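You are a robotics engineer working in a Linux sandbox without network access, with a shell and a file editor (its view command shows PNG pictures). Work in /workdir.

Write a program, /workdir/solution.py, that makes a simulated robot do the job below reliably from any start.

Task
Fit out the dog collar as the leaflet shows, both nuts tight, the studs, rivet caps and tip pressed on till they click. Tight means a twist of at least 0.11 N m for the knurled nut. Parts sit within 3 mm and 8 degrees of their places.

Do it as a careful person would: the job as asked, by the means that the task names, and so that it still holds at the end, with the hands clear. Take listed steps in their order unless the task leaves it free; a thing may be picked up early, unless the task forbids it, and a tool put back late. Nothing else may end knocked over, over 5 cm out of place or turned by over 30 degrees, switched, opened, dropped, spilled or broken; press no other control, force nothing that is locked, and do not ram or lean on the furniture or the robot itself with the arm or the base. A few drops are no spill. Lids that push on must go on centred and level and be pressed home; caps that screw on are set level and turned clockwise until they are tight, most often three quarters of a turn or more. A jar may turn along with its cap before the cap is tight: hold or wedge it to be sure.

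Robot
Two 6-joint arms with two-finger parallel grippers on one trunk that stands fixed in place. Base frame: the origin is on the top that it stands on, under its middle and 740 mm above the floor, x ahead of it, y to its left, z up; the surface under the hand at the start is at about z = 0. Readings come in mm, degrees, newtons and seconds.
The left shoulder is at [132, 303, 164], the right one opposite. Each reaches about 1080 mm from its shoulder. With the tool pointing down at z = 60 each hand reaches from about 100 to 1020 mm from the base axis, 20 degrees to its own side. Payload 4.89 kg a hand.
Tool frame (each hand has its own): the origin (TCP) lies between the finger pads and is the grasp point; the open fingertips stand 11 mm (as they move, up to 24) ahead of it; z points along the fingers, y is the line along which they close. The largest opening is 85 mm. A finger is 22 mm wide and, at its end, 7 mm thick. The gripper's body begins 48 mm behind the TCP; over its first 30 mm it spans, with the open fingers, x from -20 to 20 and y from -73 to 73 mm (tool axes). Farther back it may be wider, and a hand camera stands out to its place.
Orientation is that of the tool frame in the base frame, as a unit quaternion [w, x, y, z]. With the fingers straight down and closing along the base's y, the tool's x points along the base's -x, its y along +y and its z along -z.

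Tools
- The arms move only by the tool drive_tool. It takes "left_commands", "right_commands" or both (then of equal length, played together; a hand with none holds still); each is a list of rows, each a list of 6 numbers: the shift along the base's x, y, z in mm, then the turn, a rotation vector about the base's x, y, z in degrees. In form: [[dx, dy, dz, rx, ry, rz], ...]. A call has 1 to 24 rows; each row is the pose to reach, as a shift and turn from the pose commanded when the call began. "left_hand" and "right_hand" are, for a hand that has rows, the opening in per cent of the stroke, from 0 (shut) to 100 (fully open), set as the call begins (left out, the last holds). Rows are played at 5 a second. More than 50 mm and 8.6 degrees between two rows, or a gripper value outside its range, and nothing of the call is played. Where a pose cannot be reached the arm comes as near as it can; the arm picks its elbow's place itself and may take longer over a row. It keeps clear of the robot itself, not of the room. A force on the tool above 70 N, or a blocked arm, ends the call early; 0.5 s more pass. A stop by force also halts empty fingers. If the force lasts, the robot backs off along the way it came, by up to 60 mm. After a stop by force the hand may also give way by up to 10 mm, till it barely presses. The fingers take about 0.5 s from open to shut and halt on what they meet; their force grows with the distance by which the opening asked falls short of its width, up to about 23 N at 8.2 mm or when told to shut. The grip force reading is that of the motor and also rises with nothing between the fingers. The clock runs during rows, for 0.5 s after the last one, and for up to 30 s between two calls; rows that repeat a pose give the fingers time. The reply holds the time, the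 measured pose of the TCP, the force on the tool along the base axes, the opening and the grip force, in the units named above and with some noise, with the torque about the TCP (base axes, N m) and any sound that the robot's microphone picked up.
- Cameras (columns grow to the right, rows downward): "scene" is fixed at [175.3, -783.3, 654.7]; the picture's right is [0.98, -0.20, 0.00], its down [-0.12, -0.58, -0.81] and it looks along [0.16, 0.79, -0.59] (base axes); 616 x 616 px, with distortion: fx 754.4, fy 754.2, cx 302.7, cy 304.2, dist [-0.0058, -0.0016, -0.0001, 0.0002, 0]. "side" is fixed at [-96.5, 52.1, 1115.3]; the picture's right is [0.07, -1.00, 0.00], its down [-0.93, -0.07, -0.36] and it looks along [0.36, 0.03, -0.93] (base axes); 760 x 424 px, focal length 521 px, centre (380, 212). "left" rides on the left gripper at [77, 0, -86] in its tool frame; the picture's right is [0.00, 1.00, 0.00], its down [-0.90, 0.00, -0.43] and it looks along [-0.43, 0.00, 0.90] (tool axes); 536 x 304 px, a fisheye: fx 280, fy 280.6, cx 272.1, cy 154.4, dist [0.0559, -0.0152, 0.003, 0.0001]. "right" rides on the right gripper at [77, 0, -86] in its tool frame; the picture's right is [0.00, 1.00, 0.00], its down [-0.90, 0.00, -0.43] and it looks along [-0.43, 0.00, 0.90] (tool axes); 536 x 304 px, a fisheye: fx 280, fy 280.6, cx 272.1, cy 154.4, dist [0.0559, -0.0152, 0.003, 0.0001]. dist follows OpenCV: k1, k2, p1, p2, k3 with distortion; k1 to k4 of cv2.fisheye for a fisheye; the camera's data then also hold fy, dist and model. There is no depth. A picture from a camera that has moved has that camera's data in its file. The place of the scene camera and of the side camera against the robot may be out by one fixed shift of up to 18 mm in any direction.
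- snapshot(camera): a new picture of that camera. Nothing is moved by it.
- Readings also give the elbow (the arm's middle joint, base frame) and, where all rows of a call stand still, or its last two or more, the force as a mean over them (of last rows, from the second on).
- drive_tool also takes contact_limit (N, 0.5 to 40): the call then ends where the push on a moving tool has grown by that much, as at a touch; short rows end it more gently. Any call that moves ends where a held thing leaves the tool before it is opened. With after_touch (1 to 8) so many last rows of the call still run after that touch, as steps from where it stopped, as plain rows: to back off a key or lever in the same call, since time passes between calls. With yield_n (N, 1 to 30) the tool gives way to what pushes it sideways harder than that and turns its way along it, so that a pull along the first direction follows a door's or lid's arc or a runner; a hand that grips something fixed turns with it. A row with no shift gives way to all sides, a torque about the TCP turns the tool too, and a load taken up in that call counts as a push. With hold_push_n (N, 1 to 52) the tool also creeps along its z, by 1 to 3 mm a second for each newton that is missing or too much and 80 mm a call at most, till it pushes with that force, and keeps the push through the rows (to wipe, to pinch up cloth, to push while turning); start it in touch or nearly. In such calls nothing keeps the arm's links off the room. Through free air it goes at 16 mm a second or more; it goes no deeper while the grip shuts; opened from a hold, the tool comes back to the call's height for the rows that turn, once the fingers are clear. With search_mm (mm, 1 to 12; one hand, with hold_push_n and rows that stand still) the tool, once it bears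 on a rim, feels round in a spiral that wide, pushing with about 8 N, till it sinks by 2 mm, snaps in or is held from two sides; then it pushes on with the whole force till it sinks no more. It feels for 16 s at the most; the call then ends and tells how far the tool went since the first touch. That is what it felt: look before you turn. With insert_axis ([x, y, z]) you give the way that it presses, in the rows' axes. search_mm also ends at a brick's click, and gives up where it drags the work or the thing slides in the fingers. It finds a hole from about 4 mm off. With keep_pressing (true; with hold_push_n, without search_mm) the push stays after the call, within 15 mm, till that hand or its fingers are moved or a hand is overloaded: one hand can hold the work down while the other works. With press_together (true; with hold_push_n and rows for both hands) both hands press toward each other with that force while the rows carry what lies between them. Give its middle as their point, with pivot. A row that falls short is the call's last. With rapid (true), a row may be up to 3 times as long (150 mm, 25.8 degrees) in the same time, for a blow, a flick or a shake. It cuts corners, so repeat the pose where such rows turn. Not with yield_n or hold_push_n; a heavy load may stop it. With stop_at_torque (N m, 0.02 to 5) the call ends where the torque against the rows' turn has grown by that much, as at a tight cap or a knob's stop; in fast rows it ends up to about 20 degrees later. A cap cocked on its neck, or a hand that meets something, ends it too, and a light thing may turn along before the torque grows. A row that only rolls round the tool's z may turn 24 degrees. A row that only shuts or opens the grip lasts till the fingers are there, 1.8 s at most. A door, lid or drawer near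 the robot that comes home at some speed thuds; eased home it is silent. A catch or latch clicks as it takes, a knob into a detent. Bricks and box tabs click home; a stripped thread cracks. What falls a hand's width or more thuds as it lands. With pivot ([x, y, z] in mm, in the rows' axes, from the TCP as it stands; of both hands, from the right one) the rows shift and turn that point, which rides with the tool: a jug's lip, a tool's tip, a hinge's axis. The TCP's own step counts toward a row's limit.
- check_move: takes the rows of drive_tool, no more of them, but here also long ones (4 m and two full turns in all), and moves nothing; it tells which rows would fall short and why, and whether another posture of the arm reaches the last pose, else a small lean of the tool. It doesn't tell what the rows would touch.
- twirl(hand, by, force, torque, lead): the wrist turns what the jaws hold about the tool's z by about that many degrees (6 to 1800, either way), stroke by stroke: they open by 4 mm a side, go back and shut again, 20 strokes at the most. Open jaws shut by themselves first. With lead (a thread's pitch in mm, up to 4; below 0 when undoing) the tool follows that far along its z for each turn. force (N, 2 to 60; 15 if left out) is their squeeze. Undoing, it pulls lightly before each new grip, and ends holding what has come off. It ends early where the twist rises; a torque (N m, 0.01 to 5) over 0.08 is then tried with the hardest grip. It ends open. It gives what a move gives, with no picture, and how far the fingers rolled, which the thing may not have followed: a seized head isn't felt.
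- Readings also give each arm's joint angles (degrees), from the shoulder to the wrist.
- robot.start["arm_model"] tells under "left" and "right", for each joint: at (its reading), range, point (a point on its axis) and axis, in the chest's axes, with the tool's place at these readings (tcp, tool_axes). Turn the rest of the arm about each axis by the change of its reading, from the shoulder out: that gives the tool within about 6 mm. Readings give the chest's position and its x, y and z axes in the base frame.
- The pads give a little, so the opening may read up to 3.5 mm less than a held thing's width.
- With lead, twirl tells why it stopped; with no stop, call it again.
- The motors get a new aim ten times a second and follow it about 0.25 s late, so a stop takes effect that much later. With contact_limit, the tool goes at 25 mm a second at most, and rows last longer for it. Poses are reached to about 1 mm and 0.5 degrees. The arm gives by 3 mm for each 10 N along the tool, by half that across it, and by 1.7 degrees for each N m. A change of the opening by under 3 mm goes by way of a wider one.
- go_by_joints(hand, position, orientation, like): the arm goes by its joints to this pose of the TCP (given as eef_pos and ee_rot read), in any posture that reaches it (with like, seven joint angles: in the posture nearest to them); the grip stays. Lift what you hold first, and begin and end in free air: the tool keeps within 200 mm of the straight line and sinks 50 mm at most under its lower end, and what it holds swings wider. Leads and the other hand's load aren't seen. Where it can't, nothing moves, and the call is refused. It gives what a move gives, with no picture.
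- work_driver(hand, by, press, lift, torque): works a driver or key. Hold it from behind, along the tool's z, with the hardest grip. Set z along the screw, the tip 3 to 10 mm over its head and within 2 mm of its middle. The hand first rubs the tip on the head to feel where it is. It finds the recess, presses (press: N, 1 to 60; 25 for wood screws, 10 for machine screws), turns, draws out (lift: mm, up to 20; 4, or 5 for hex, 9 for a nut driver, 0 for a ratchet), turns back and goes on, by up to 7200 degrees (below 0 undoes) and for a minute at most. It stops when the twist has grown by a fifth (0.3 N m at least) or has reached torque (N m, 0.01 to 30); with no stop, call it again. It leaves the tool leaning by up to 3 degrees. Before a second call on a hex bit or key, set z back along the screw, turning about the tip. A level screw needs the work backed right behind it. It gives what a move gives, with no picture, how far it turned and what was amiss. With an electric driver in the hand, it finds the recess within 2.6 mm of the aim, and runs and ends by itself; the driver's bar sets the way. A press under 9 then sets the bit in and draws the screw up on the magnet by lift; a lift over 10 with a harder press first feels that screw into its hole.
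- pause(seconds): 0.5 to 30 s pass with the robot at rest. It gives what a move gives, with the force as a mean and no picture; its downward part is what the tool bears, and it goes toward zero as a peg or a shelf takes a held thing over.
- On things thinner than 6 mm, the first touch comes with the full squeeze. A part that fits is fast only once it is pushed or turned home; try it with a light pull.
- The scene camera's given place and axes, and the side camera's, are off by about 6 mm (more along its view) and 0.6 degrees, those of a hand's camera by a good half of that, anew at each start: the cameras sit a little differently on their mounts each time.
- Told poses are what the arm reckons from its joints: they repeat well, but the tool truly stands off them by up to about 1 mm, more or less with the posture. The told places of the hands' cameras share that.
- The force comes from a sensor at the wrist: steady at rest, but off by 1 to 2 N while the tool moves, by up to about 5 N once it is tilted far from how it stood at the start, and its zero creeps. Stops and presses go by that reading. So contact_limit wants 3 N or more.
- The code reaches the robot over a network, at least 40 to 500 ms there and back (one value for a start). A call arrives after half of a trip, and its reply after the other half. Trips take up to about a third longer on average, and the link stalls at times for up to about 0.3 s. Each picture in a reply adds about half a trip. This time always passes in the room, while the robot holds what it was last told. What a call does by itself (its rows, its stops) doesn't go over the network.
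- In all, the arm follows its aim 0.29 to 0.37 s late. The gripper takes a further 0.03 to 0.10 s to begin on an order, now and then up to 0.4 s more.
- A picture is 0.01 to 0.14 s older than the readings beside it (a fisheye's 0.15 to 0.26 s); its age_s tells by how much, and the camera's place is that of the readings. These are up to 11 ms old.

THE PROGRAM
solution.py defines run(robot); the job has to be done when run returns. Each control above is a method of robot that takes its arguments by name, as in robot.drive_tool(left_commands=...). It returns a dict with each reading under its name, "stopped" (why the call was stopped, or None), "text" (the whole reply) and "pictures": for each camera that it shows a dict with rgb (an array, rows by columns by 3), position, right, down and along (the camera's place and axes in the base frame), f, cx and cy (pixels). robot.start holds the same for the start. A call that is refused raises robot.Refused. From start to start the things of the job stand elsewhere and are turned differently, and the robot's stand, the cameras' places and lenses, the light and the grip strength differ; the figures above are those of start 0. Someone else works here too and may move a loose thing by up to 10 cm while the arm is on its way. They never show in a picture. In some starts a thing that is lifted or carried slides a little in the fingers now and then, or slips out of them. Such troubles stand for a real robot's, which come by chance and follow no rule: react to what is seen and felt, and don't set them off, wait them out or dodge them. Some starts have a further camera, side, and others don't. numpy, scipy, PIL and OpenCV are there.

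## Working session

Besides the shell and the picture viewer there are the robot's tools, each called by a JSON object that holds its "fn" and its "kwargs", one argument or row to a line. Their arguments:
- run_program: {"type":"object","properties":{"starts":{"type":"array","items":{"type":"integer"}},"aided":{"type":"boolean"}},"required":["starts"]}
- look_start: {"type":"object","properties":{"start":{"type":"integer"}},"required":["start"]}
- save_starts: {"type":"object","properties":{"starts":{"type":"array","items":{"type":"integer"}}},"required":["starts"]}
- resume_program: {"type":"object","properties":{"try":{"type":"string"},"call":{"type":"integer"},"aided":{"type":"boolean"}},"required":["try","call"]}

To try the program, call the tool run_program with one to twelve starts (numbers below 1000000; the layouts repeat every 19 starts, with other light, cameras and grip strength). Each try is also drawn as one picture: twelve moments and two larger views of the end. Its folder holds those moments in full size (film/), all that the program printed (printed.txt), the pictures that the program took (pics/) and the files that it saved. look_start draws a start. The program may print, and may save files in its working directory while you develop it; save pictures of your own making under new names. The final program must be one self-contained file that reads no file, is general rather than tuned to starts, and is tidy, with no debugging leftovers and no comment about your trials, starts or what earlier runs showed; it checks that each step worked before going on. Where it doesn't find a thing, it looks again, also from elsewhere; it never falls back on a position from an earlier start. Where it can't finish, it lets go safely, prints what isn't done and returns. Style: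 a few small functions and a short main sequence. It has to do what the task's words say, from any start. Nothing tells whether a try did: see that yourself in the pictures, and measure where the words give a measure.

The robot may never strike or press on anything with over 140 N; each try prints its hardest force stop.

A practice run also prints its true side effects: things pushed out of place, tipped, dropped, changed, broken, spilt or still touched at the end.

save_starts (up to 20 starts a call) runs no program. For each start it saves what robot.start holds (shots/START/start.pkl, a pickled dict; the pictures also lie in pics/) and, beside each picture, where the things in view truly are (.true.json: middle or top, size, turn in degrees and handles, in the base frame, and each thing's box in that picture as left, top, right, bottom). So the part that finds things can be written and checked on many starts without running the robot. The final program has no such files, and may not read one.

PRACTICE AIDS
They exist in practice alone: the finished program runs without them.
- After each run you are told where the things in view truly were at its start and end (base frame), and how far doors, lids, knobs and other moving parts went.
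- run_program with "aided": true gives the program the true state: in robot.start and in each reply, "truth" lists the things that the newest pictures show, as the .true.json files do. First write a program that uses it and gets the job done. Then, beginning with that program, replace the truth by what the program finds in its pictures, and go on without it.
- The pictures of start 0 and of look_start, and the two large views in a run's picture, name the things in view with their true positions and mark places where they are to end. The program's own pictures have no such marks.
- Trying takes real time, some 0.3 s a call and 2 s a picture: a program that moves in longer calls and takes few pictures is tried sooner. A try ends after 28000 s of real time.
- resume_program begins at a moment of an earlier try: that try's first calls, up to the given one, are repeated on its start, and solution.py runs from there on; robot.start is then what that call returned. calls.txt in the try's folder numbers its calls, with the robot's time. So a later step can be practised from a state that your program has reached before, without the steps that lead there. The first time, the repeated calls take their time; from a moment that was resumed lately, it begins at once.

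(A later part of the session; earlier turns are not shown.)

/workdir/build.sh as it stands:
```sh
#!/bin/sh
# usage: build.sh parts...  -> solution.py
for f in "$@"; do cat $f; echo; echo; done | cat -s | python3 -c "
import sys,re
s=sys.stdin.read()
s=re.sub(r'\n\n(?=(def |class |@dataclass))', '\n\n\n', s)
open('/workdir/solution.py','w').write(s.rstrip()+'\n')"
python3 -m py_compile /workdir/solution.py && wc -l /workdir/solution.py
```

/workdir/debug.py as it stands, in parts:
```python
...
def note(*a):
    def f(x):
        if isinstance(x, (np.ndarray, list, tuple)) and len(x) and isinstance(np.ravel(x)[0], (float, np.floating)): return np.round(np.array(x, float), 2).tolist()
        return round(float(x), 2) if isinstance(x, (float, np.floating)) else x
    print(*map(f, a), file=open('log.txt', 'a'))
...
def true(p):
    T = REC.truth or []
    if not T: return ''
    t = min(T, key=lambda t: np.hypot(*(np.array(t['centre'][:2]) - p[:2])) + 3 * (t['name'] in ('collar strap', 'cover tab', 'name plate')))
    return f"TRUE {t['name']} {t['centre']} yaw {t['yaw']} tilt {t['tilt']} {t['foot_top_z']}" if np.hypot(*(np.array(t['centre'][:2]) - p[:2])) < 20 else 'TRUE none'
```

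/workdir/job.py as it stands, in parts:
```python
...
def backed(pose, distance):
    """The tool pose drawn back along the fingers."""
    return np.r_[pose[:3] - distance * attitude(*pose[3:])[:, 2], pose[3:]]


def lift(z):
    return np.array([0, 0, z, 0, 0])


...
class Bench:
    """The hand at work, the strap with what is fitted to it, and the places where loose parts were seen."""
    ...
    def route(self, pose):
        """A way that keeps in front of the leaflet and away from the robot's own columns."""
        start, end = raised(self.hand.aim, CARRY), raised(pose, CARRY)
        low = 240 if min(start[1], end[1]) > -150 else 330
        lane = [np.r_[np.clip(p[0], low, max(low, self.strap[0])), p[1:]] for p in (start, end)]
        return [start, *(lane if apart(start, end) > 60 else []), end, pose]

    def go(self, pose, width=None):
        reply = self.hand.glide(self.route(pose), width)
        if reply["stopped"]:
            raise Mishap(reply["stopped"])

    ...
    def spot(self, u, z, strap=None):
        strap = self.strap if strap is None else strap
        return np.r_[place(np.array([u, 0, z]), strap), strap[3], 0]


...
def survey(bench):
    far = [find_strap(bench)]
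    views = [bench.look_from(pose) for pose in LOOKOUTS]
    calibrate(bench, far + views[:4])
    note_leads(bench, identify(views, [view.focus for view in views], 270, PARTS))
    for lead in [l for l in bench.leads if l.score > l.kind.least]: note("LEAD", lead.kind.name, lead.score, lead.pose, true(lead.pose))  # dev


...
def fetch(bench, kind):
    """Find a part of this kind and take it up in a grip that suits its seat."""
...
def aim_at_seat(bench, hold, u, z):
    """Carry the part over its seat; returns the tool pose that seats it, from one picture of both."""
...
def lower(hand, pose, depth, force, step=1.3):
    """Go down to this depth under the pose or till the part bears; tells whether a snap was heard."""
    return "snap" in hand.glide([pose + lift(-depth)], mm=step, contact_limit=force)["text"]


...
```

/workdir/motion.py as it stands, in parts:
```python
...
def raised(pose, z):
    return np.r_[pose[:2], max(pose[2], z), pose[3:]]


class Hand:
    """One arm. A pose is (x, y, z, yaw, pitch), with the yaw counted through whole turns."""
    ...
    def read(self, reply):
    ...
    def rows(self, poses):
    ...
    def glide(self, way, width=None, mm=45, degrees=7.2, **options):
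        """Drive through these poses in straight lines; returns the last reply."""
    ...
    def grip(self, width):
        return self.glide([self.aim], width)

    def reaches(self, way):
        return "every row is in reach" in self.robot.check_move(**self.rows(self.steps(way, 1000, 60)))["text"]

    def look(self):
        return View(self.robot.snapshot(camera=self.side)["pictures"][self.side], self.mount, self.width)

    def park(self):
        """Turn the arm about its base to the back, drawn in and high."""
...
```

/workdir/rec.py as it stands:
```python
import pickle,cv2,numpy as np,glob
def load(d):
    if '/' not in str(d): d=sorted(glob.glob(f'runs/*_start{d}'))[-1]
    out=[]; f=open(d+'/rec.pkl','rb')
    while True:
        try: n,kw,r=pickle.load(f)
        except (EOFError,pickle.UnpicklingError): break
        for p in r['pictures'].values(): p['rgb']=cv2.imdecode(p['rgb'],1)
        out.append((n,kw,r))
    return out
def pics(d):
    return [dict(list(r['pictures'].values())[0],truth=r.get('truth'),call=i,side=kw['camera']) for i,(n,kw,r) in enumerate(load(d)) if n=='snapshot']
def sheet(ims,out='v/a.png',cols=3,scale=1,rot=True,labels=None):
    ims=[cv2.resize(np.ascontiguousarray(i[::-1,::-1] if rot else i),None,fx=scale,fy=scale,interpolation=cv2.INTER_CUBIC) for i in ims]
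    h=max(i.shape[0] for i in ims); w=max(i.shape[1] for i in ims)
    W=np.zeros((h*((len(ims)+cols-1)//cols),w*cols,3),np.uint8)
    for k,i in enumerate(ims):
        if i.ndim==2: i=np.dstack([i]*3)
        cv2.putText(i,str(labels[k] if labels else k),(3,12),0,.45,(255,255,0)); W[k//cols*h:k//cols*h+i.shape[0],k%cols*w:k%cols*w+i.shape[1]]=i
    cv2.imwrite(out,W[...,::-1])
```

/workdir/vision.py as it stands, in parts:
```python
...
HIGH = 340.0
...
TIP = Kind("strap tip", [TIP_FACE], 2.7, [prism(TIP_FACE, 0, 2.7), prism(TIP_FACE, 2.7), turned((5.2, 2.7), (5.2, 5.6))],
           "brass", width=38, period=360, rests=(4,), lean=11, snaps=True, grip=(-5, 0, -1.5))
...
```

```bash
cd /workdir && awk '/===== buckle/{n++} n==1' runs/016_start18/log.txt | grep -vE "^    \{" | head -70 | cut -c1-200
```

```text
===== buckle -239
  #31 81.7 1 r [293.5, 249.9, 71.1] 90 F [0.4, 0.0, -0.2] Mz 0.0 w 53.3 0.0 
PLAN [189.33, 360.12, 33.55, -5.09, 25.0] 38.6 25 cost 75.1
  #45 87.8 17 r [229.7, 356.9, 119.4] -3 F [0.7, -0.5, -0.1] Mz -0.03 w 53.3 0.0 
  #46 picture 13
LOCATE buckle 0.52 0.79 [187.17, 361.3, 13.0, 84.0, 0.0] TRUE buckle [185.0, 363.0, 16.0] yaw -97.0 tilt 0 [13.0, 18.0]
PLAN [189.7, 361.96, 33.55, -6.43, 25.0] 38.6 25 cost 75.13
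  #60 91.5 2 r [229.8, 357.9, 119.2] -4 F [1.1, -0.6, 0.0] Mz -0.02 w 48.1 0.0 
  #61 93.2 5 r [201.3, 360.5, 59.7] -4 F [0.7, -0.2, 0.3] Mz -0.01 w 48.1 0.0 
  #62 picture 14
LOCATE buckle 0.78 0.52 [187.23, 361.14, 13.0, 83.51, 0.0] TRUE buckle [185.0, 363.0, 16.0] yaw -97.0 tilt 0 [13.0, 18.0]
  #63 97.1 9 r [190.3, 362.4, 33.0] -4 F [0.8, -0.2, 0.2] Mz -0.02 w 48.1 0.1 
  #64 98.8 1 r [190.4, 361.5, 33.2] -5 F [0.4, -0.9, 0.0] Mz -0.03 w 42.2 26.1 
  #65 99.9 1 r [190.4, 361.6, 33.2] -5 F [0.8, -0.1, 0.0] Mz -0.02 w 48.5 0.0 
PICK FAILED the buckle was missed
  #66 102.6 10 r [320.0, 300.0, 250.1] 8 F [0.2, -0.1, -0.2] Mz 0.0 w 85.1 0.0 
  #67 picture 15
  #68 108.1 1 r [319.8, 300.0, 250.1] 8 F [0.6, -0.4, -0.3] Mz -0.05 w 53.3 0.0 
PLAN [188.69, 361.38, 33.55, -5.36, 25.0] 38.6 25 cost 75.11
  #82 112.0 7 r [228.7, 357.3, 119.8] -3 F [1.0, 0.2, 0.3] Mz 0.0 w 53.3 0.0 
  #83 picture 16
LOCATE buckle 0.55 0.71 [185.49, 360.7, 13.0, 83.49, 0.0] TRUE buckle [185.0, 362.0, 16.0] yaw -97.0 tilt 0 [13.0, 18.0]
PLAN [189.07, 360.95, 33.55, -6.35, 25.0] 38.6 25 cost 75.13
  #97 115.8 2 r [228.7, 356.1, 119.9] -4 F [0.7, -0.2, -0.4] Mz -0.01 w 48.5 0.1 
  #98 117.5 5 r [200.7, 359.8, 59.0] -5 F [1.3, -0.1, 0.2] Mz -0.02 w 48.1 0.0 
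  #99 picture 17
LOCATE buckle 0.68 0.56 [185.99, 360.57, 13.0, 83.18, 0.0] TRUE buckle [185.0, 362.0, 16.0] yaw -97.0 tilt 0 [13.0, 18.0]
  #100 121.2 8 r [190.0, 361.5, 33.2] -5 F [0.7, -0.3, 0.5] Mz -0.01 w 48.1 0.1 
  #101 122.9 1 r [190.0, 361.4, 33.4] -5 F [0.9, -0.6, 0.2] Mz -0.07 w 42.2 27.0 
  #102 124.0 1 r [190.0, 361.4, 33.3] -5 F [1.1, 0.0, 0.2] Mz -0.01 w 48.5 0.0 
PICK FAILED the buckle was missed
  #103 125.1 1 r [190.0, 361.4, 33.3] -5 F [0.9, 0.3, -0.1] Mz 0.02 w 53.3 0.1 
PLAN [167.58, 365.5, 25.74, -8.96, 35.0] 38.6 35 cost 85.18
  #118 128.6 4 r [221.1, 356.8, 103.8] -5 F [0.7, -0.1, -0.4] Mz -0.01 w 53.3 0.0 
  #119 picture 18
PICK FAILED no buckle is there
  #120 132.0 10 r [389.7, 330.3, 250.3] 0 F [0.6, -0.2, 0.0] Mz 0.01 w 85.1 0.1 
  #121 picture 19
  #122 139.0 11 r [320.3, 100.1, 250.3] 8 F [0.5, -0.3, -0.2] Mz -0.02 w 85.1 0.1 
  #123 picture 20
  #124 143.9 1 r [320.3, 100.1, 250.2] 8 F [0.5, -0.1, -0.4] Mz -0.01 w 53.3 0.1 
PLAN [184.84, 368.25, 26.06, -8.98, 25.0] 38.6 25 cost 75.18
  #138 148.5 10 r [224.3, 362.0, 111.7] -7 F [1.2, 0.2, 0.0] Mz 0.02 w 53.3 0.1 
  #139 picture 21
LOCATE buckle 0.52 0.97 [185.92, 361.16, 0.0, 83.35, 0.0] TRUE buckle [185.0, 362.0, 16.0] yaw -97.0 tilt 0 [13.0, 18.0]
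PLAN [189.18, 361.07, 26.06, -4.32, 25.0] 38.6 25 cost 75.09
  #153 152.2 2 r [229.3, 358.5, 112.0] -2 F [0.7, 0.0, -0.2] Mz -0.02 w 48.5 0.1 
  #154 153.9 5 r [200.4, 360.1, 51.3] -2 F [0.7, -0.1, 0.2] Mz -0.03 w 48.5 0.2 
  #155 picture 22
LOCATE buckle 0.6 0.44 [188.06, 361.84, 0.0, 83.08, 0.0] TRUE buckle [185.0, 362.0, 16.0] yaw -97.0 tilt 0 [13.0, 18.0]
  #156 157.4 8 r [192.7, 361.2, 28.7] -6 F [0.8, 0.4, 1.1] Mz 0.0 w 48.5 0.0 stopped in row 8 (right hand): the force on the tool changed by as much as was asked; the commanded pose now lies on the ro
  #157 158.5 2 r [209.1, 358.6, 62.9] -6 F [1.4, -0.1, 0.1] Mz 0.0 w 48.5 0.1 
PICK FAILED the fingers met something
  #158 162.1 14 r [390.2, 99.6, 250.2] 0 F [0.5, -0.1, -0.1] Mz 0.0 w 85.1 0.1 
  #159 picture 23
  #160 169.2 11 r [319.7, -109.8, 249.7] 5 F [0.8, -0.3, -0.4] Mz -0.03 w 85.1 0.1 
  #161 picture 24
  #162 176.0 10 r [390.5, -150.3, 250.2] 0 F [0.7, 0.2, -0.2] Mz -0.01 w 85.1 0.0 
  #163 picture 25
  #164 182.6 9 r [330.1, -310.0, 250.2] -1 F [0.4, 0.4, -0.1] Mz 0.02 w 85.1 0.1 
  #165 picture 26
  #166 189.4 10 r [389.9, -399.8, 249.3] 0 F [0.7, 0.7, 0.2] Mz 0.01 w 85.1 0.0 
  #167 picture 27
  #168 197.1 9 r [330.4, -520.4, 249.6] -8 F [0.8, 0.5, -0.3] Mz 0.06 w 85.1 0.0 
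  #169 picture 28
MISHAP no buckle could be taken up
```

```bash
cd /workdir && python3 -c "
from rec import *
P=pics('runs/016_start18'); Q=pics('runs/016_start19')
def crop(p): return p['rgb'][40:304,130:410]
sheet([crop(P[13]),crop(P[14]),crop(P[22]),crop(Q[13]),crop(Q[14]),crop(Q[15])],'v/a.png',3,2.2)
"; grep -n "buckle" runs/016_start18/log.txt | tail -3 | cut -c1-250
```

```text
884:    {'name': 'buckle', 'centre': [182.0, 362.0, 13.0], 'size': [39.0, 44.0, 5.0], 'yaw': -98.0, 'tilt': 17, 'foot_top_z': [5.0, 22.0]}
941:    {'name': 'buckle', 'centre': [182.0, 362.0, 13.0], 'size': [39.0, 44.0, 5.0], 'yaw': -98.0, 'tilt': 17, 'foot_top_z': [5.0, 22.0]}
998:    {'name': 'buckle', 'centre': [182.0, 362.0, 13.0], 'size': [39.0, 44.0, 5.0], 'yaw': -98.0, 'tilt': 17, 'foot_top_z': [5.0, 22.0]}
```

View /workdir/v/a.png

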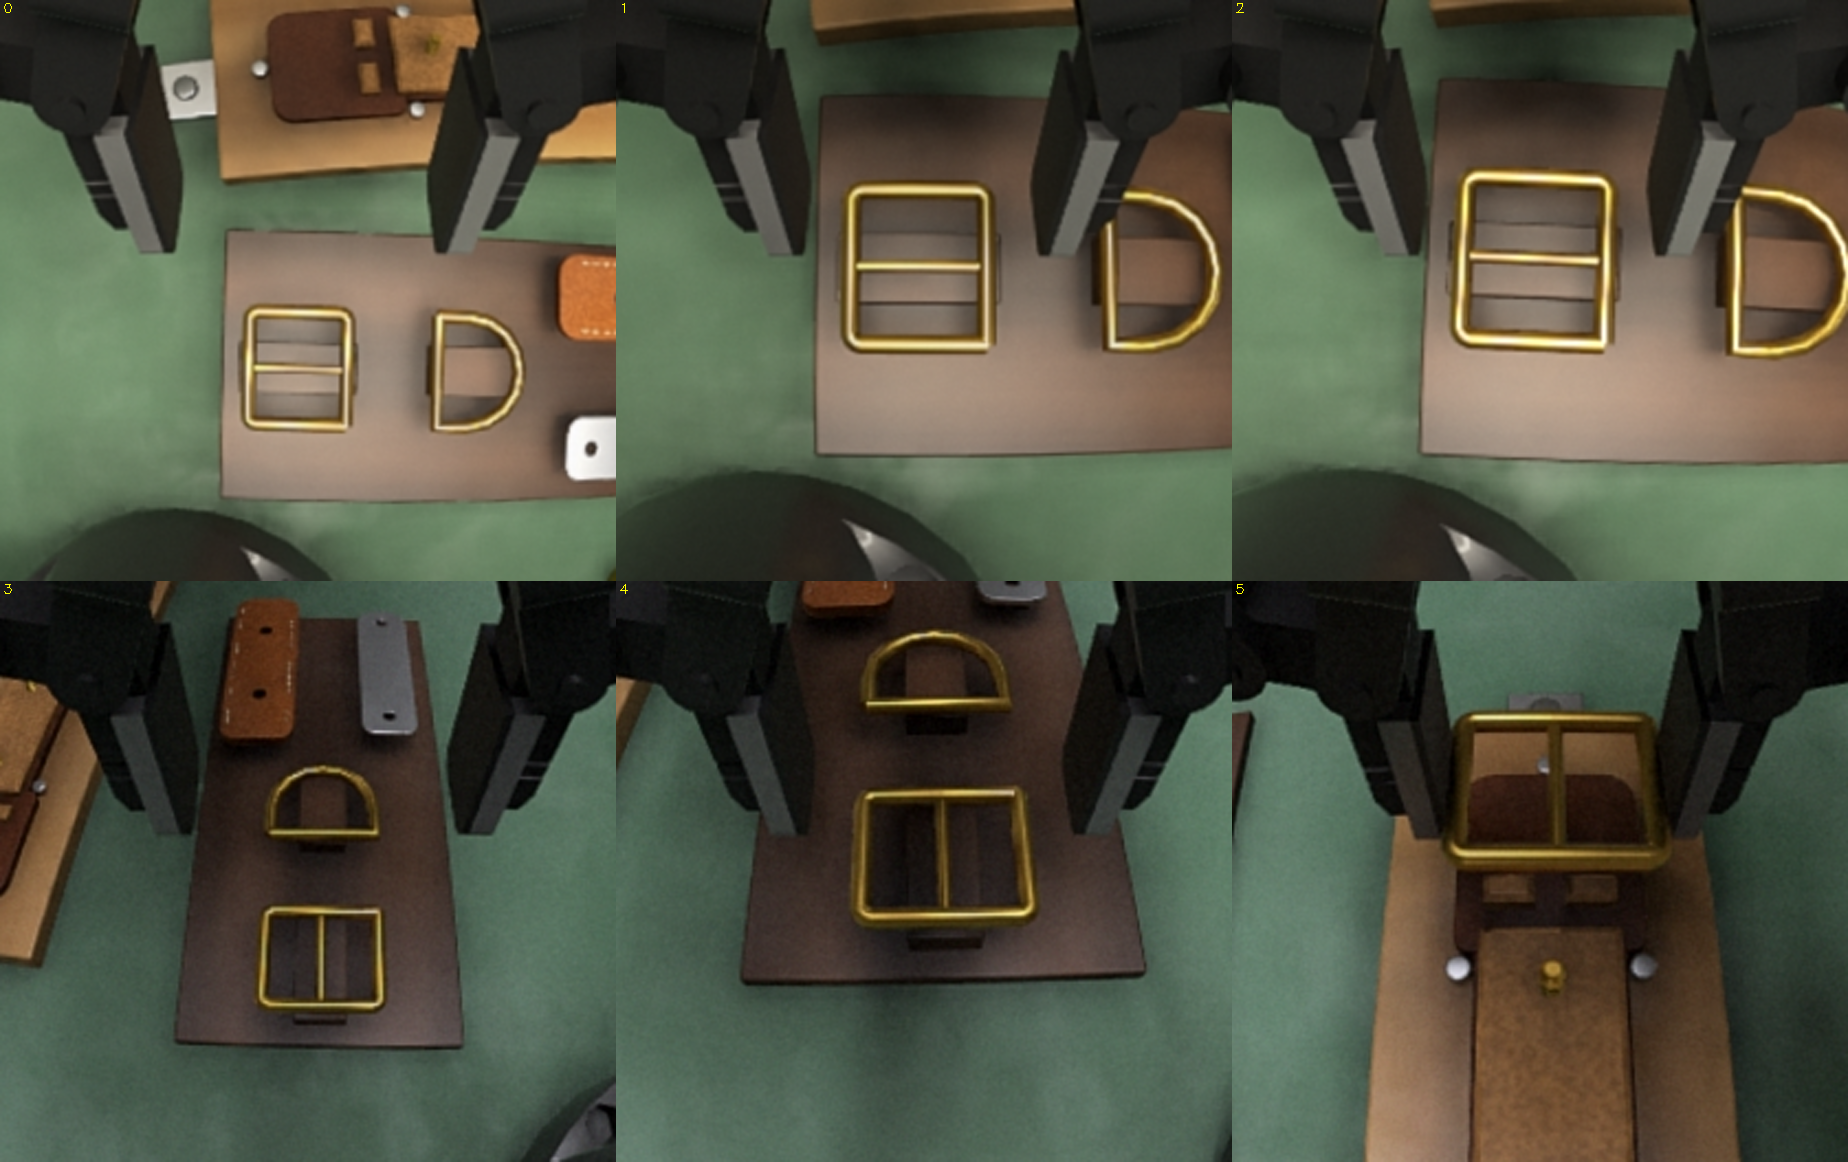

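```bash
cd /workdir
cat > exp1.py <<'EOF'
def run(robot):
    Hand(robot, "left").park()
    bench = Bench(Hand(robot, "right")); hand = bench.hand
    hand.glide([raised(hand.aim, HIGH)])
    B = [t for t in robot.start['truth'] if t['name'] == 'buckle']
    if B and B[0]['centre'][1] > 350:
        bench.strap = np.array([295.0, 98, 0, -90, 0])
        bench.go(np.array([295, 250, 100, 0, 0.]), 53)
        pose = np.array([185, 363, 13, 83, 0.])
        for yaw in (-97, 83):
            for tilt in (-45, -35, -25, -15, 0, 15, 25, 35, 45, 55):
                g = np.r_[pose[:2], 33, yaw, tilt]
                ok = hand.reaches(bench.route(backed(g, 95)) + [g])
                note(yaw, tilt, ok, robot.why[:330])
        return
    survey(bench)
    hold = fetch(bench, TIP)
    pose = aim_at_seat(bench, hold, 250, 17)
    hand.glide([np.r_[pose[:2], hand.aim[2], pose[3:]], pose + lift(12)], mm=4)
    res = []
    for du, dv in [(0, 0), (1, 0), (-1, 0), (2, 0), (-2, 0), (0, 1), (0, -1), (3, 0), (-3, 0)]:
        p = pose + [dv, -du, 0, 0, 0]
        hand.glide([hand.aim * [1, 1, 0, 1, 1] + lift(pose[2] + 12), p + [0, 2, 14, 0, 0], p + lift(10)], mm=2)
        lower(hand, p, 1.5, 4)
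        note("PROBE", du, dv, hand.pose - pose, hand.push, true(hand.pose))
        res.append((hand.pose[2], hand.pose.copy()))
    low = min(r[0] for r in res)
    p = np.mean([r[1] for r in res if r[0] < low + 0.8], 0); p[2] = pose[2]; p[3:] = pose[3:]
    hand.glide([hand.aim * [1, 1, 0, 1, 1] + lift(pose[2] + 12), p + [0, 2, 14, 0, 0], p + lift(10)], mm=2)
    hand.glide([p + lift(5)], mm=1.3)
    for d in np.arange(4, -9, -1.3):
        r = hand.read(robot.drive_tool(**hand.rows([p + lift(d)] * 3))); hand.aim = p + lift(d)
        hand.look()
        note("PUSH", d, hand.pose - pose, r['right_force'], r['right_moment'], 'snap' in r['text'], true(hand.pose))
        if hand.push > 25: break
    hand.grip(47)
    hand.glide([hand.aim + lift(30)], mm=5)
    hand.look(); note(true(hand.pose), bench.spot(250, 17))
EOF
./build.sh vision.py motion.py job.py exp1.py debug.py
```

```text
872 /workdir/solution.py
```

{"fn": "run_program", "kwargs": {
  "starts": [18,19,6,17],
  "aided": true
}}

```text
start 18: the program ran to its end; ended at 14 s after 24 calls; force stops 0; side effects: none; picture: runs/017_start18/film.png
truly, at the start (base frame, mm): buckle middle [185.0, 363.0, 16.0], turned -97.0 degrees; lead ring middle [178.0, 299.0, 16.0], turned -97.0 degrees; cover tab middle [197.0, 219.0, 16.0], turned -97.0 degrees; name plate middle [141.0, 225.0, 15.0], turned -97.0 degrees; knurled nut middle [80.0, 234.0, 5.0], turned 26.0 degrees; rivet cap middle [191.0, 58.0, 5.0], turned -169.0 degrees; knurled nut middle [147.0, 132.0, 5.0], turned 22.0 degrees; rivet cap middle [73.0, 135.0, 5.0], turned 49.0 degrees; stone stud middle [414.0, 118.0, 7.0], turned -10.0 degrees; cone stud middle [223.0, -327.0, 9.0], turned -80.0 degrees; stone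 stud middle [219.0, 10.0, 7.0], turned 155.0 degrees; stone stud middle [257.0, -283.0, 7.0], turned -56.0 degrees; cone stud middle [198.0, -100.0, 9.0], turned 54.0 degrees; stone stud middle [112.0, -183.0, 7.0], turned 101.0 degrees; strap tip middle [164.0, 16.0, 5.0], turned 93.0 degrees; leaflet middle [518.0, -184.0, 133.0], turned -90.0 degrees
truly, at the end (base frame, mm): buckle middle [185.0, 363.0, 16.0], turned -97.0 degrees; lead ring middle [178.0, 299.0, 16.0], turned -97.0 degrees; cover tab middle [197.0, 219.0, 16.0], turned -97.0 degrees; name plate middle [141.0, 225.0, 15.0], turned -97.0 degrees; knurled nut middle [80.0, 234.0, 5.0], turned 26.0 degrees; rivet cap middle [191.0, 58.0, 5.0], turned -169.0 degrees; knurled nut middle [147.0, 132.0, 5.0], turned 22.0 degrees; rivet cap middle [73.0, 135.0, 5.0], turned 49.0 degrees; stone stud middle [414.0, 118.0, 7.0], turned -10.0 degrees; cone stud middle [223.0, -327.0, 9.0], turned -80.0 degrees; stone stud middle [219.0, 10.0, 7.0], turned 155.0 degrees; stone stud middle [257.0, -283.0, 7.0], turned -56.0 degrees; cone stud middle [198.0, -100.0, 9.0], turned 54.0 degrees; stone stud middle [112.0, -183.0, 7.0], turned 101.0 degrees; strap tip middle [164.0, 16.0, 5.0], turned 93.0 degrees; collar strap middle [295.0, 98.0, 22.0], turned -90.0 degrees
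real 16 from 19:37:45

start 19: the program ran to its end; ended at 175 s after 88 calls; force stops 0; side effects: none; picture: runs/017_start19/film.png
truly, at the start (base frame, mm): buckle middle [201.0, 323.0, 16.0], turned -85.0 degrees; lead ring middle [206.0, 259.0, 16.0], turned -85.0 degrees; cover tab middle [241.0, 184.0, 16.0], turned -85.0 degrees; name plate middle [186.0, 179.0, 15.0], turned -85.0 degrees; knurled nut middle [276.0, 66.0, 5.0], turned 92.0 degrees; rivet cap middle [260.0, 30.0, 5.0], turned 140.0 degrees; knurled nut middle [432.0, 84.0, 5.0], turned 30.0 degrees; rivet cap middle [53.0, 77.0, 5.0], turned -59.0 degrees; stone stud middle [200.0, -2.0, 7.0], turned 117.0 degrees; cone stud middle [407.0, 168.0, 9.0], turned -3.0 degrees; stone stud middle [221.0, -41.0, 7.0], turned 162.0 degrees; stone stud middle [461.0, 14.0, 7.0], turned 129.0 degrees; cone stud middle [418.0, 0.0, 9.0], turned 152.0 degrees; stone stud middle [161.0, -303.0, 7.0], turned -46.0 degrees; strap tip middle [248.0, -104.0, 5.0], turned -149.0 degrees; pattern card middle [544.0, 620.0, 76.0], turned -90.0 degrees
truly, at the end (base frame, mm): buckle middle [201.0, 323.0, 16.0], turned -85.0 degrees; lead ring middle [206.0, 259.0, 16.0], turned -85.0 degrees; cover tab middle [241.0, 184.0, 16.0], turned -85.0 degrees; name plate middle [186.0, 179.0, 15.0], turned -85.0 degrees; knurled nut middle [276.0, 66.0, 5.0], turned 92.0 degrees; rivet cap middle [260.0, 30.0, 5.0], turned 140.0 degrees; knurled nut middle [432.0, 84.0, 5.0], turned 30.0 degrees; rivet cap middle [53.0, 77.0, 5.0], turned -59.0 degrees; stone stud middle [200.0, -2.0, 7.0], turned 117.0 degrees; cone stud middle [407.0, 168.0, 9.0], turned -3.0 degrees; stone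 stud middle [221.0, -41.0, 7.0], turned 162.0 degrees; stone stud middle [461.0, 14.0, 7.0], turned 129.0 degrees; cone stud middle [418.0, 0.0, 9.0], turned 152.0 degrees; stone stud middle [161.0, -303.0, 7.0], turned -46.0 degrees; strap tip middle [346.0, -201.0, 24.0], turned -90.0 degrees; tip rest middle [230.0, -225.0, 8.0], turned -90.0 degrees
real 247 from 19:37:44

start 6: the program ran to its end; ended at 207 s after 103 calls; force stops 0; side effects: none; picture: runs/017_start6/film.png
truly, at the start (base frame, mm): buckle middle [257.0, 20.0, 16.0], turned -89.0 degrees; lead ring middle [258.0, -45.0, 16.0], turned -89.0 degrees; cover tab middle [287.0, -122.0, 16.0], turned -89.0 degrees; name plate middle [231.0, -123.0, 15.0], turned -89.0 degrees; knurled nut middle [460.0, 109.0, 5.0], turned -166.0 degrees; rivet cap middle [183.0, -415.0, 5.0], turned -176.0 degrees; knurled nut middle [370.0, 152.0, 5.0], turned 8.0 degrees; rivet cap middle [342.0, -71.0, 5.0], turned 4.0 degrees; stone stud middle [232.0, -275.0, 7.0], turned 63.0 degrees; cone stud middle [282.0, -330.0, 9.0], turned 172.0 degrees; stone stud middle [295.0, -602.0, 7.0], turned -37.0 degrees; stone stud middle [217.0, -344.0, 7.0], turned -23.0 degrees; cone stud middle [274.0, -214.0, 9.0], turned -66.0 degrees; stone stud middle [264.0, -456.0, 7.0], turned 148.0 degrees; strap tip middle [171.0, -514.0, 5.0], turned -41.0 degrees; pattern card middle [646.0, -139.0, 76.0], turned -93.0 degrees
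truly, at the end (base frame, mm): buckle middle [257.0, 20.0, 16.0], turned -89.0 degrees; lead ring middle [258.0, -45.0, 16.0], turned -89.0 degrees; cover tab middle [287.0, -122.0, 16.0], turned -89.0 degrees; name plate middle [231.0, -123.0, 15.0], turned -89.0 degrees; knurled nut middle [460.0, 109.0, 5.0], turned -166.0 degrees; rivet cap middle [183.0, -415.0, 5.0], turned -176.0 degrees; knurled nut middle [370.0, 152.0, 5.0], turned 8.0 degrees; rivet cap middle [342.0, -71.0, 5.0], turned 4.0 degrees; stone stud middle [232.0, -275.0, 7.0], turned 63.0 degrees; cone stud middle [282.0, -330.0, 9.0], turned 172.0 degrees; stone stud middle [295.0, -602.0, 7.0], turned -37.0 degrees; stone stud middle [217.0, -344.0, 7.0], turned -23.0 degrees; cone stud middle [274.0, -214.0, 9.0], turned -66.0 degrees; stone stud middle [264.0, -456.0, 7.0], turned 148.0 degrees; strap tip middle [397.0, -503.0, 24.0], turned -90.0 degrees; tip rest middle [280.0, -525.0, 8.0], turned -90.0 degrees
real 282 from 19:37:47

start 17: the program ran to its end; ended at 168 s after 87 calls; force stops 0; side effects: none; picture: runs/017_start17/film.png
truly, at the start (base frame, mm): buckle middle [275.0, 202.0, 16.0], turned -90.0 degrees; lead ring middle [275.0, 138.0, 16.0], turned -90.0 degrees; cover tab middle [303.0, 60.0, 16.0], turned -90.0 degrees; name plate middle [247.0, 60.0, 15.0], turned -90.0 degrees; knurled nut middle [506.0, 239.0, 5.0], turned 171.0 degrees; rivet cap middle [463.0, 46.0, 5.0], turned 88.0 degrees; knurled nut middle [472.0, 184.0, 5.0], turned -136.0 degrees; rivet cap middle [273.0, -173.0, 5.0], turned -168.0 degrees; stone stud middle [481.0, 112.0, 7.0], turned 105.0 degrees; cone stud middle [152.0, 86.0, 9.0], turned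 -153.0 degrees; stone stud middle [297.0, -263.0, 7.0], turned -57.0 degrees; stone stud middle [134.0, -57.0, 7.0], turned -48.0 degrees; cone stud middle [221.0, -206.0, 9.0], turned -42.0 degrees; stone stud middle [307.0, -37.0, 7.0], turned -134.0 degrees; strap tip middle [296.0, -88.0, 5.0], turned -16.0 degrees; pattern card middle [610.0, 62.0, 76.0], turned -86.0 degrees
truly, at the end (base frame, mm): buckle middle [275.0, 202.0, 16.0], turned -90.0 degrees; lead ring middle [275.0, 138.0, 16.0], turned -90.0 degrees; cover tab middle [303.0, 60.0, 16.0], turned -90.0 degrees; name plate middle [247.0, 60.0, 15.0], turned -90.0 degrees; knurled nut middle [506.0, 239.0, 5.0], turned 171.0 degrees; rivet cap middle [463.0, 46.0, 5.0], turned 88.0 degrees; knurled nut middle [472.0, 184.0, 5.0], turned -136.0 degrees; rivet cap middle [273.0, -173.0, 5.0], turned -168.0 degrees; stone stud middle [481.0, 112.0, 7.0], turned 105.0 degrees; cone stud middle [152.0, 86.0, 9.0], turned -153.0 degrees; stone stud middle [297.0, -263.0, 7.0], turned -57.0 degrees; stone stud middle [134.0, -57.0, 7.0], turned -48.0 degrees; cone stud middle [221.0, -206.0, 9.0], turned -42.0 degrees; stone stud middle [307.0, -37.0, 7.0], turned -134.0 degrees; strap tip middle [396.0, -304.0, 19.0], turned -90.0 degrees; tip rest middle [280.0, -325.0, 8.0], turned -90.0 degrees
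real 235 from 19:37:48
```

```bash
cd /workdir && tail -20 runs/017_start18/log.txt | cut -c1-330; for s in 19 6 17; do echo "--- $s"; grep -E "^(HELD|STRAP|PROBE|PUSH|TRUE)" runs/017_start$s/log.txt | sed 's/TRUE strap tip//' | cut -c1-200; done
```

```text
-97 -45 False right hand would fall short: row 2, 3, 4, 5 (row 2: joint 3 at its end (1 is at the shoulder); short by 70.0 mm and 40.0 degrees; no clear posture reaches the last pose from here)
-97 -35 False right hand would fall short: row 2, 3, 4, 5 (row 2: joint 3 at its end (1 is at the shoulder); short by 54.0 mm and 31.0 degrees; no clear posture reaches the last pose from here)
-97 -25 False right hand would fall short: row 2, 3, 4, 5 (row 2: joint 3 at its end (1 is at the shoulder); short by 32.0 mm and 19.0 degrees; no clear posture reaches the last pose from here; it does with the tool turned by [23.0, 17.0, -9.0] degrees about the base axes)
-97 -15 False right hand would fall short: row 3, 4, 5 (row 3: the arm would meet the other arm; short by 8.0 mm and 0.0 degrees; no clear posture reaches the last pose from here; it does with the tool turned by [24.0, 18.0, -6.0] degrees about the base axes)
-97 0 False right hand would fall short: row 4, 5 (row 4: the arm would meet the other arm; short by 94.0 mm and 0.0 degrees; no clear posture reaches the last pose from here; it does with the tool turned by [4.0, 30.0, 0.0] degrees about the base axes)
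-97 15 False right hand would fall short: row 4, 5 (row 4: the arm would meet the robot's body; short by 24.0 mm and 0.0 degrees; no clear posture reaches the last pose from here; it does with the tool turned by [4.0, 29.0, 8.0] degrees about the base axes)
-97 25 False right hand would fall short: row 4, 5 (row 4: the arm would meet the robot's body; short by 27.0 mm and 0.0 degrees; no clear posture reaches the last pose from here; it does with the tool turned by [3.0, 27.0, 13.0] degrees about the base axes)
-97 35 False right hand would fall short: row 4, 5 (row 4: the arm would meet the robot's body; short by 27.0 mm and 0.0 degrees; no clear posture reaches the last pose from here; it does with the tool turned by [3.0, 24.0, 17.0] degrees about the base axes)
-97 45 False right hand would fall short: row 4, 5 (row 4: the arm would meet the robot's body; short by 25.0 mm and 0.0 degrees; no clear posture reaches the last pose from here; it does with the tool turned by [1.0, 11.0, 11.0] degrees about the base axes)
-97 55 False right hand would fall short: row 4, 5 (row 4: the arm would meet the robot's body; short by 22.0 mm and 0.0 degrees; no clear posture reaches the last pose from here; it does with the tool turned by [1.0, 9.0, 12.0] degrees about the base axes)
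83 -45 False right hand would fall short: row 4, 5 (row 4: the arm would meet the robot's body; short by 25.0 mm and 0.0 degrees; no clear posture reaches the last pose from here; it does with the tool turned by [1.0, 11.0, 11.0] degrees about the base axes)
83 -35 False right hand would fall short: row 4, 5 (row 4: the arm would meet the robot's body; short by 27.0 mm and 0.0 degrees; no clear posture reaches the last pose from here; it does with the tool turned by [-19.0, 20.0, 12.0] degrees about the base axes)
83 -25 False right hand would fall short: row 4, 5 (row 4: the arm would meet the robot's body; short by 27.0 mm and 0.0 degrees; no clear posture reaches the last pose from here; it does with the tool turned by [-19.0, 22.0, 9.0] degrees about the base axes)
83 -15 False right hand would fall short: row 4, 5 (row 4: the arm would meet the robot's body; short by 25.0 mm and 0.0 degrees; no clear posture reaches the last pose from here; it does with the tool turned by [-19.0, 23.0, 6.0] degrees about the base axes)
83 0 False right hand would fall short: row 4, 5 (row 4: the arm would meet the other arm; short by 94.0 mm and 0.0 degrees; no clear posture reaches the last pose from here; it does with the tool turned by [4.0, 30.0, 0.0] degrees about the base axes)
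83 15 False right hand would fall short: row 3, 4, 5 (row 3: the arm would meet the other arm; short by 8.0 mm and 0.0 degrees; no clear posture reaches the last pose from here; it does with the tool turned by [24.0, 18.0, -5.0] degrees about the base axes)
83 25 False right hand would fall short: row 2, 3, 4, 5 (row 2: joint 3 at its end (1 is at the shoulder); short by 35.0 mm and 18.0 degrees; no clear posture reaches the last pose from here; it does with the tool turned by [23.0, 17.0, -9.0] degrees about the base axes)
83 35 False right hand would fall short: row 2, 3, 4, 5 (row 2: joint 3 at its end (1 is at the shoulder); short by 61.0 mm and 30.0 degrees; no clear posture reaches the last pose from here)
83 45 False right hand would fall short: row 2, 3, 4, 5 (row 2: joint 3 at its end (1 is at the shoulder); short by 81.0 mm and 40.0 degrees; no clear posture reaches the last pose from here)
83 55 False right hand would fall short: row 2, 3, 4, 5 (row 2: joint 3 at its end (1 is at the shoulder); short by 97.0 mm and 48.0 degrees; no clear posture reaches the last pose from here)
--- 19
HELD strap tip sight 0.15 [-0.37, 0.37, 0.0] fit 0.54 [-0.06, 0.12, 0.0] fit2 0.54 [-0.07, 0.13, 0.0] [345.42, -198.81, 41.6, -89.99, 0.0]  [345.0, -204.0, 44.0] yaw -90.0 tilt 0 [37.0, 50.0]
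STRAP 0.82 [0.48, -0.07, -0.01, 0.01, 0.0]
PROBE 0 0 [-0.18, 0.47, 4.61, -0.33, 0.08] -0.5  [345.0, -203.0, 23.0] yaw -90.0 tilt 0 [17.0, 29.0]
PROBE 1 0 [-0.28, -0.73, 6.81, -0.33, 0.08] 0.2  [345.0, -205.0, 26.0] yaw -90.0 tilt 0 [19.0, 32.0]
PROBE -1 0 [-0.58, 0.67, 6.91, -0.33, 0.08] 0.4  [345.0, -203.0, 26.0] yaw -90.0 tilt 0 [20.0, 32.0]
PROBE 2 0 [0.02, -1.33, 6.91, -0.33, 0.08] 0.7  [346.0, -205.0, 26.0] yaw -90.0 tilt 0 [20.0, 32.0]
PROBE -2 0 [0.12, 0.67, 7.41, -0.33, 0.4] 1.0  [346.0, -203.0, 26.0] yaw -90.0 tilt 0 [20.0, 32.0]
PROBE 0 1 [1.22, 0.77, 7.21, -0.33, 0.4] -0.3  [347.0, -203.0, 26.0] yaw -90.0 tilt 0 [20.0, 32.0]
PROBE 0 -1 [-0.48, 0.47, 5.11, -0.33, -0.08] -0.5  [345.0, -203.0, 24.0] yaw -90.0 tilt 0 [18.0, 30.0]
PROBE 3 0 [-0.38, -1.23, 8.71, -0.33, -0.16] -0.1  [345.0, -205.0, 27.0] yaw -90.0 tilt 0 [21.0, 34.0]
PROBE -3 0 [0.92, 2.47, 5.01, -0.33, -0.08] 0.4  [346.0, -201.0, 24.0] yaw -90.0 tilt 0 [17.0, 30.0]
PUSH 4.0 [-0.28, 1.07, 4.91, -0.33, -0.08] [0.3, 0.5, 3.2] [-0.13, 0.11, 0.02] False  [345.0, -203.0, 23.0] yaw -90.0 tilt 0 [17.0, 30.0]
PUSH 2.7 [0.02, 1.07, 4.81, -0.33, -0.08] [-1.0, -0.1, 5.5] [-0.08, 0.02, 0.0] False  [346.0, -203.0, 23.0] yaw -90.0 tilt 0 [17.0, 30.0]
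PUSH 1.4 [0.32, 1.07, 4.71, -0.33, -0.0] [-1.8, -0.2, 7.4] [-0.11, -0.01, 0.02] False  [346.0, -203.0, 23.0] yaw -90.0 tilt 0 [17.0, 29.0]
PUSH 0.1 [0.72, 1.17, 4.61, -0.33, -0.0] [-1.7, -0.6, 13.5] [-0.15, 0.01, 0.0] False  [346.0, -203.0, 23.0] yaw -90.0 tilt 0 [17.0, 29.0]
PUSH -1.2 [1.12, 1.57, 4.61, -0.33, 0.08] [-1.8, -1.0, 16.3] [-0.12, -0.07, 0.01] False  [347.0, -202.0, 23.0] yaw -90.0 tilt 0 [17.0, 29.0]
PUSH -2.5 [1.52, 1.77, 4.51, -0.33, 0.08] [-1.4, -1.0, 17.8] [-0.07, 0.08, 0.02] False  [347.0, -202.0, 23.0] yaw -90.0 tilt 1 [17.0, 30.0]
PUSH -3.8 [1.52, 1.57, 3.61, -0.33, -0.0] [-1.8, -0.9, 18.4] [-0.09, 0.15, -0.01] False  [347.0, -202.0, 23.0] yaw -90.0 tilt 5 [15.0, 31.0]
PUSH -5.1 [1.42, 1.87, 2.11, -0.17, -0.16] [-0.2, 1.8, 20.2] [-0.05, 0.14, 0.02] False  [347.0, -202.0, 23.0] yaw -90.0 tilt 7 [14.0, 32.0]
PUSH -6.4 [0.82, 1.77, 0.91, -0.17, -0.24] [-2.9, 1.5, 20.1] [-0.04, 0.13, 0.02] False  [346.0, -202.0, 23.0] yaw -90.0 tilt 10 [13.0, 33.0]
PUSH -7.7 [0.52, 1.37, -0.99, -0.17, -0.0] [-2.5, -0.7, 17.5] [-0.13, 0.0, 0.03] False  [346.0, -201.0, 23.0] yaw -90.0 tilt 14 [12.0, 34.0]
 [346.0, -201.0, 24.0] yaw -90.0 tilt 18 [13.0, 35.0] [345.12, -199.35, 17.0, -89.99, 0.0]
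--- 6
HELD strap tip sight 0.19 [-0.54, 0.18, 0.0] fit 0.47 [-0.24, -0.45, 0.0] fit2 0.44 [-0.3, -0.37, 0.0] [395.07, -499.45, 41.73, -89.95, 0.0]  [395.0, -503.0, 44.0] yaw -90.0 tilt 0 [37.0, 50.0]
STRAP 0.77 [0.05, -0.0, -0.69, 0.01, 0.0]
PROBE 0 0 [-0.17, -0.41, 5.96, -0.05, -0.08] 0.5  [395.0, -503.0, 24.0] yaw -90.0 tilt 0 [18.0, 30.0]
PROBE 1 0 [-0.27, -0.91, 8.06, -0.05, -0.16] 1.3  [395.0, -504.0, 26.0] yaw -90.0 tilt 0 [20.0, 32.0]
PROBE -1 0 [0.03, -0.21, 10.26, -0.05, -0.57] 0.2  [396.0, -503.0, 28.0] yaw -90.0 tilt 0 [22.0, 34.0]
PROBE 2 0 [-0.37, -0.71, 5.36, -0.04, -0.08] 0.8  [395.0, -504.0, 23.0] yaw -90.0 tilt 0 [17.0, 30.0]
PROBE -2 0 [0.03, 1.79, 5.56, -0.04, -0.08] 0.9  [396.0, -501.0, 24.0] yaw -90.0 tilt 0 [17.0, 30.0]
PROBE 0 1 [0.03, 0.19, 4.66, -0.05, -0.24] 2.1  [395.0, -504.0, 23.0] yaw -90.0 tilt 3 [16.0, 31.0]
PROBE 0 -1 [-0.47, 0.19, 4.86, -0.05, -0.16] 0.6  [395.0, -503.0, 24.0] yaw -90.0 tilt 4 [16.0, 31.0]
PROBE 3 0 [0.43, -3.71, 7.16, -0.05, -0.24] 0.7  [396.0, -507.0, 26.0] yaw -90.0 tilt 4 [19.0, 33.0]
PROBE -3 0 [0.43, 0.79, 7.66, -0.21, -0.89] -0.3  [396.0, -503.0, 26.0] yaw -90.0 tilt 4 [19.0, 34.0]
PUSH 4.0 [0.43, 0.59, 5.46, -0.21, -0.49] [-0.3, -1.3, 11.1] [-0.3, -0.03, -0.02] False  [396.0, -503.0, 25.0] yaw -90.0 tilt 4 [17.0, 32.0]
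PUSH 2.7 [0.43, 0.59, 4.86, -0.21, -0.49] [-1.5, -1.4, 13.5] [-0.23, -0.08, -0.03] False  [396.0, -503.0, 24.0] yaw -90.0 tilt 4 [16.0, 32.0]
PUSH 1.4 [0.53, 0.59, 4.36, -0.21, -0.49] [-1.8, -0.8, 14.8] [-0.26, 0.0, 0.0] False  [396.0, -503.0, 24.0] yaw -90.0 tilt 5 [16.0, 32.0]
PUSH 0.1 [0.43, 0.59, 2.76, -0.13, -0.32] [-1.1, -0.5, 15.2] [-0.3, 0.04, 0.0] False  [396.0, -503.0, 24.0] yaw -90.0 tilt 8 [15.0, 33.0]
PUSH -1.2 [0.63, 0.79, 1.66, -0.13, -0.32] [-1.0, -0.4, 15.3] [-0.3, 0.01, 0.01] False  [396.0, -503.0, 24.0] yaw -90.0 tilt 8 [14.0, 33.0]
PUSH -2.5 [0.33, 0.89, 0.76, -0.13, -0.4] [-1.0, -0.8, 15.3] [-0.26, 0.02, 0.0] False  [396.0, -503.0, 24.0] yaw -90.0 tilt 9 [14.0, 34.0]
PUSH -3.8 [0.33, 0.99, 0.46, -0.13, -0.4] [-1.7, -1.1, 17.7] [-0.21, 0.03, -0.01] False  [396.0, -503.0, 24.0] yaw -90.0 tilt 9 [14.0, 34.0]
PUSH -5.1 [0.53, 0.99, -2.14, -0.21, -0.24] [-1.6, 1.0, 15.2] [-0.04, -0.14, 0.02] False  [396.0, -503.0, 24.0] yaw -90.0 tilt 8 [14.0, 33.0]
PUSH -6.4 [0.73, 0.79, -2.34, -0.21, -0.24] [-0.3, 2.4, 17.5] [-0.2, 0.1, 0.0] False  [396.0, -503.0, 24.0] yaw -90.0 tilt 8 [14.0, 33.0]
PUSH -7.7 [0.73, 0.79, -2.44, -0.21, -0.24] [-1.5, 2.3, 21.0] [-0.07, 0.1, 0.01] False  [396.0, -503.0, 23.0] yaw -90.0 tilt 8 [14.0, 33.0]
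 [397.0, -503.0, 24.0] yaw -90.0 tilt 8 [15.0, 33.0] [395.21, -499.51, 17.0, -89.95, 0.0]
--- 17
HELD strap tip sight 0.2 [-0.0, -0.39, 0.0] fit 0.82 [-0.14, -0.26, 0.0] fit2 0.81 [-0.14, -0.23, 0.0] [395.37, -298.85, 42.05, -90.0, 0.0]  [395.0, -303.0, 44.0] yaw -90.0 tilt 0 [37.0, 50.0]
STRAP 0.78 [0.12, -0.01, -1.01, 0.06, 0.0]
PROBE 0 0 [-0.24, -0.1, 5.71, 0.08, -0.0] 0.3  [395.0, -303.0, 23.0] yaw -90.0 tilt 0 [17.0, 29.0]
PROBE 1 0 [0.16, -0.9, 5.61, 0.08, -0.0] 0.5  [396.0, -304.0, 23.0] yaw -90.0 tilt 0 [17.0, 29.0]
PROBE -1 0 [0.06, -0.1, 9.91, 0.08, -0.24] -0.1  [395.0, -303.0, 27.0] yaw -90.0 tilt 0 [21.0, 34.0]
PROBE 2 0 [0.46, -1.5, 8.11, 0.16, -0.0] 0.8  [396.0, -305.0, 26.0] yaw -90.0 tilt 0 [20.0, 32.0]
PROBE -2 0 [-0.04, 0.3, 8.51, -0.0, -0.57] -0.4  [395.0, -303.0, 26.0] yaw -90.0 tilt 0 [20.0, 32.0]
PROBE 0 1 [1.56, 0.2, 8.31, -0.0, -0.41] 0.9  [397.0, -303.0, 26.0] yaw -90.0 tilt 0 [20.0, 32.0]
PROBE 0 -1 [-0.14, 0.3, 5.91, -0.0, -0.41] 0.9  [395.0, -303.0, 23.0] yaw -90.0 tilt 0 [17.0, 29.0]
PROBE 3 0 [-0.44, -1.5, 5.81, -0.0, -0.16] 1.1  [395.0, -305.0, 23.0] yaw -90.0 tilt 0 [17.0, 30.0]
PROBE -3 0 [-0.04, 0.2, 6.01, -0.0, -0.81] 0.9  [395.0, -303.0, 24.0] yaw -90.0 tilt 0 [18.0, 30.0]
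PUSH 4.0 [-0.14, -0.5, 5.31, -0.09, -0.81] [-1.7, 0.1, 8.0] [-0.04, 0.02, 0.0] False  [395.0, -304.0, 23.0] yaw -90.0 tilt 0 [17.0, 29.0]
PUSH 2.7 [0.16, -0.4, 4.41, -0.09, -0.81] [-2.5, 0.1, 9.9] [-0.04, 0.01, 0.0] False  [395.0, -304.0, 22.0] yaw -90.0 tilt 0 [16.0, 28.0]
PUSH 1.4 [0.36, -0.4, 3.91, -0.09, -0.89] [-2.9, 0.0, 10.8] [-0.05, 0.02, 0.01] False  [395.0, -304.0, 22.0] yaw -90.0 tilt 1 [15.0, 28.0]
PUSH 0.1 [0.06, -0.5, 3.21, -0.0, -0.81] [-0.2, 0.3, 12.1] [-0.02, -0.01, 0.01] False  [395.0, -304.0, 21.0] yaw -90.0 tilt 1 [15.0, 27.0]
PUSH -1.2 [0.26, -0.2, 1.41, -0.17, -0.81] [-2.0, -0.3, 10.5] [0.0, 0.05, -0.01] True  [396.0, -304.0, 19.0] yaw -90.0 tilt 1 [13.0, 25.0]
PUSH -2.5 [0.36, -0.4, 0.81, -0.0, -0.81] [0.2, 0.3, 13.6] [0.01, 0.03, 0.0] False  [395.0, -304.0, 19.0] yaw -90.0 tilt 0 [12.0, 25.0]
PUSH -3.8 [0.46, -0.4, 0.81, -0.17, -0.81] [-2.9, -0.2, 14.9] [0.02, 0.04, -0.01] False  [396.0, -304.0, 18.0] yaw -90.0 tilt 0 [12.0, 25.0]
PUSH -5.1 [0.36, -0.4, 0.41, -0.08, -0.73] [-1.4, 0.3, 18.4] [0.02, 0.03, -0.01] False  [396.0, -304.0, 18.0] yaw -90.0 tilt 1 [12.0, 25.0]
PUSH -6.4 [0.36, -0.4, 0.31, -0.08, -0.73] [-2.2, 0.2, 23.6] [0.05, 0.06, -0.01] False  [396.0, -304.0, 18.0] yaw -90.0 tilt 1 [12.0, 25.0]
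PUSH -7.7 [0.06, -0.3, 0.41, -0.08, -0.73] [-4.4, 0.2, 29.1] [0.06, 0.13, -0.01] False  [396.0, -304.0, 18.0] yaw -90.0 tilt 1 [12.0, 25.0]
 [396.0, -304.0, 19.0] yaw -90.0 tilt 0 [12.0, 25.0] [395.16, -299.58, 17.0, -90.0, 0.0]
```

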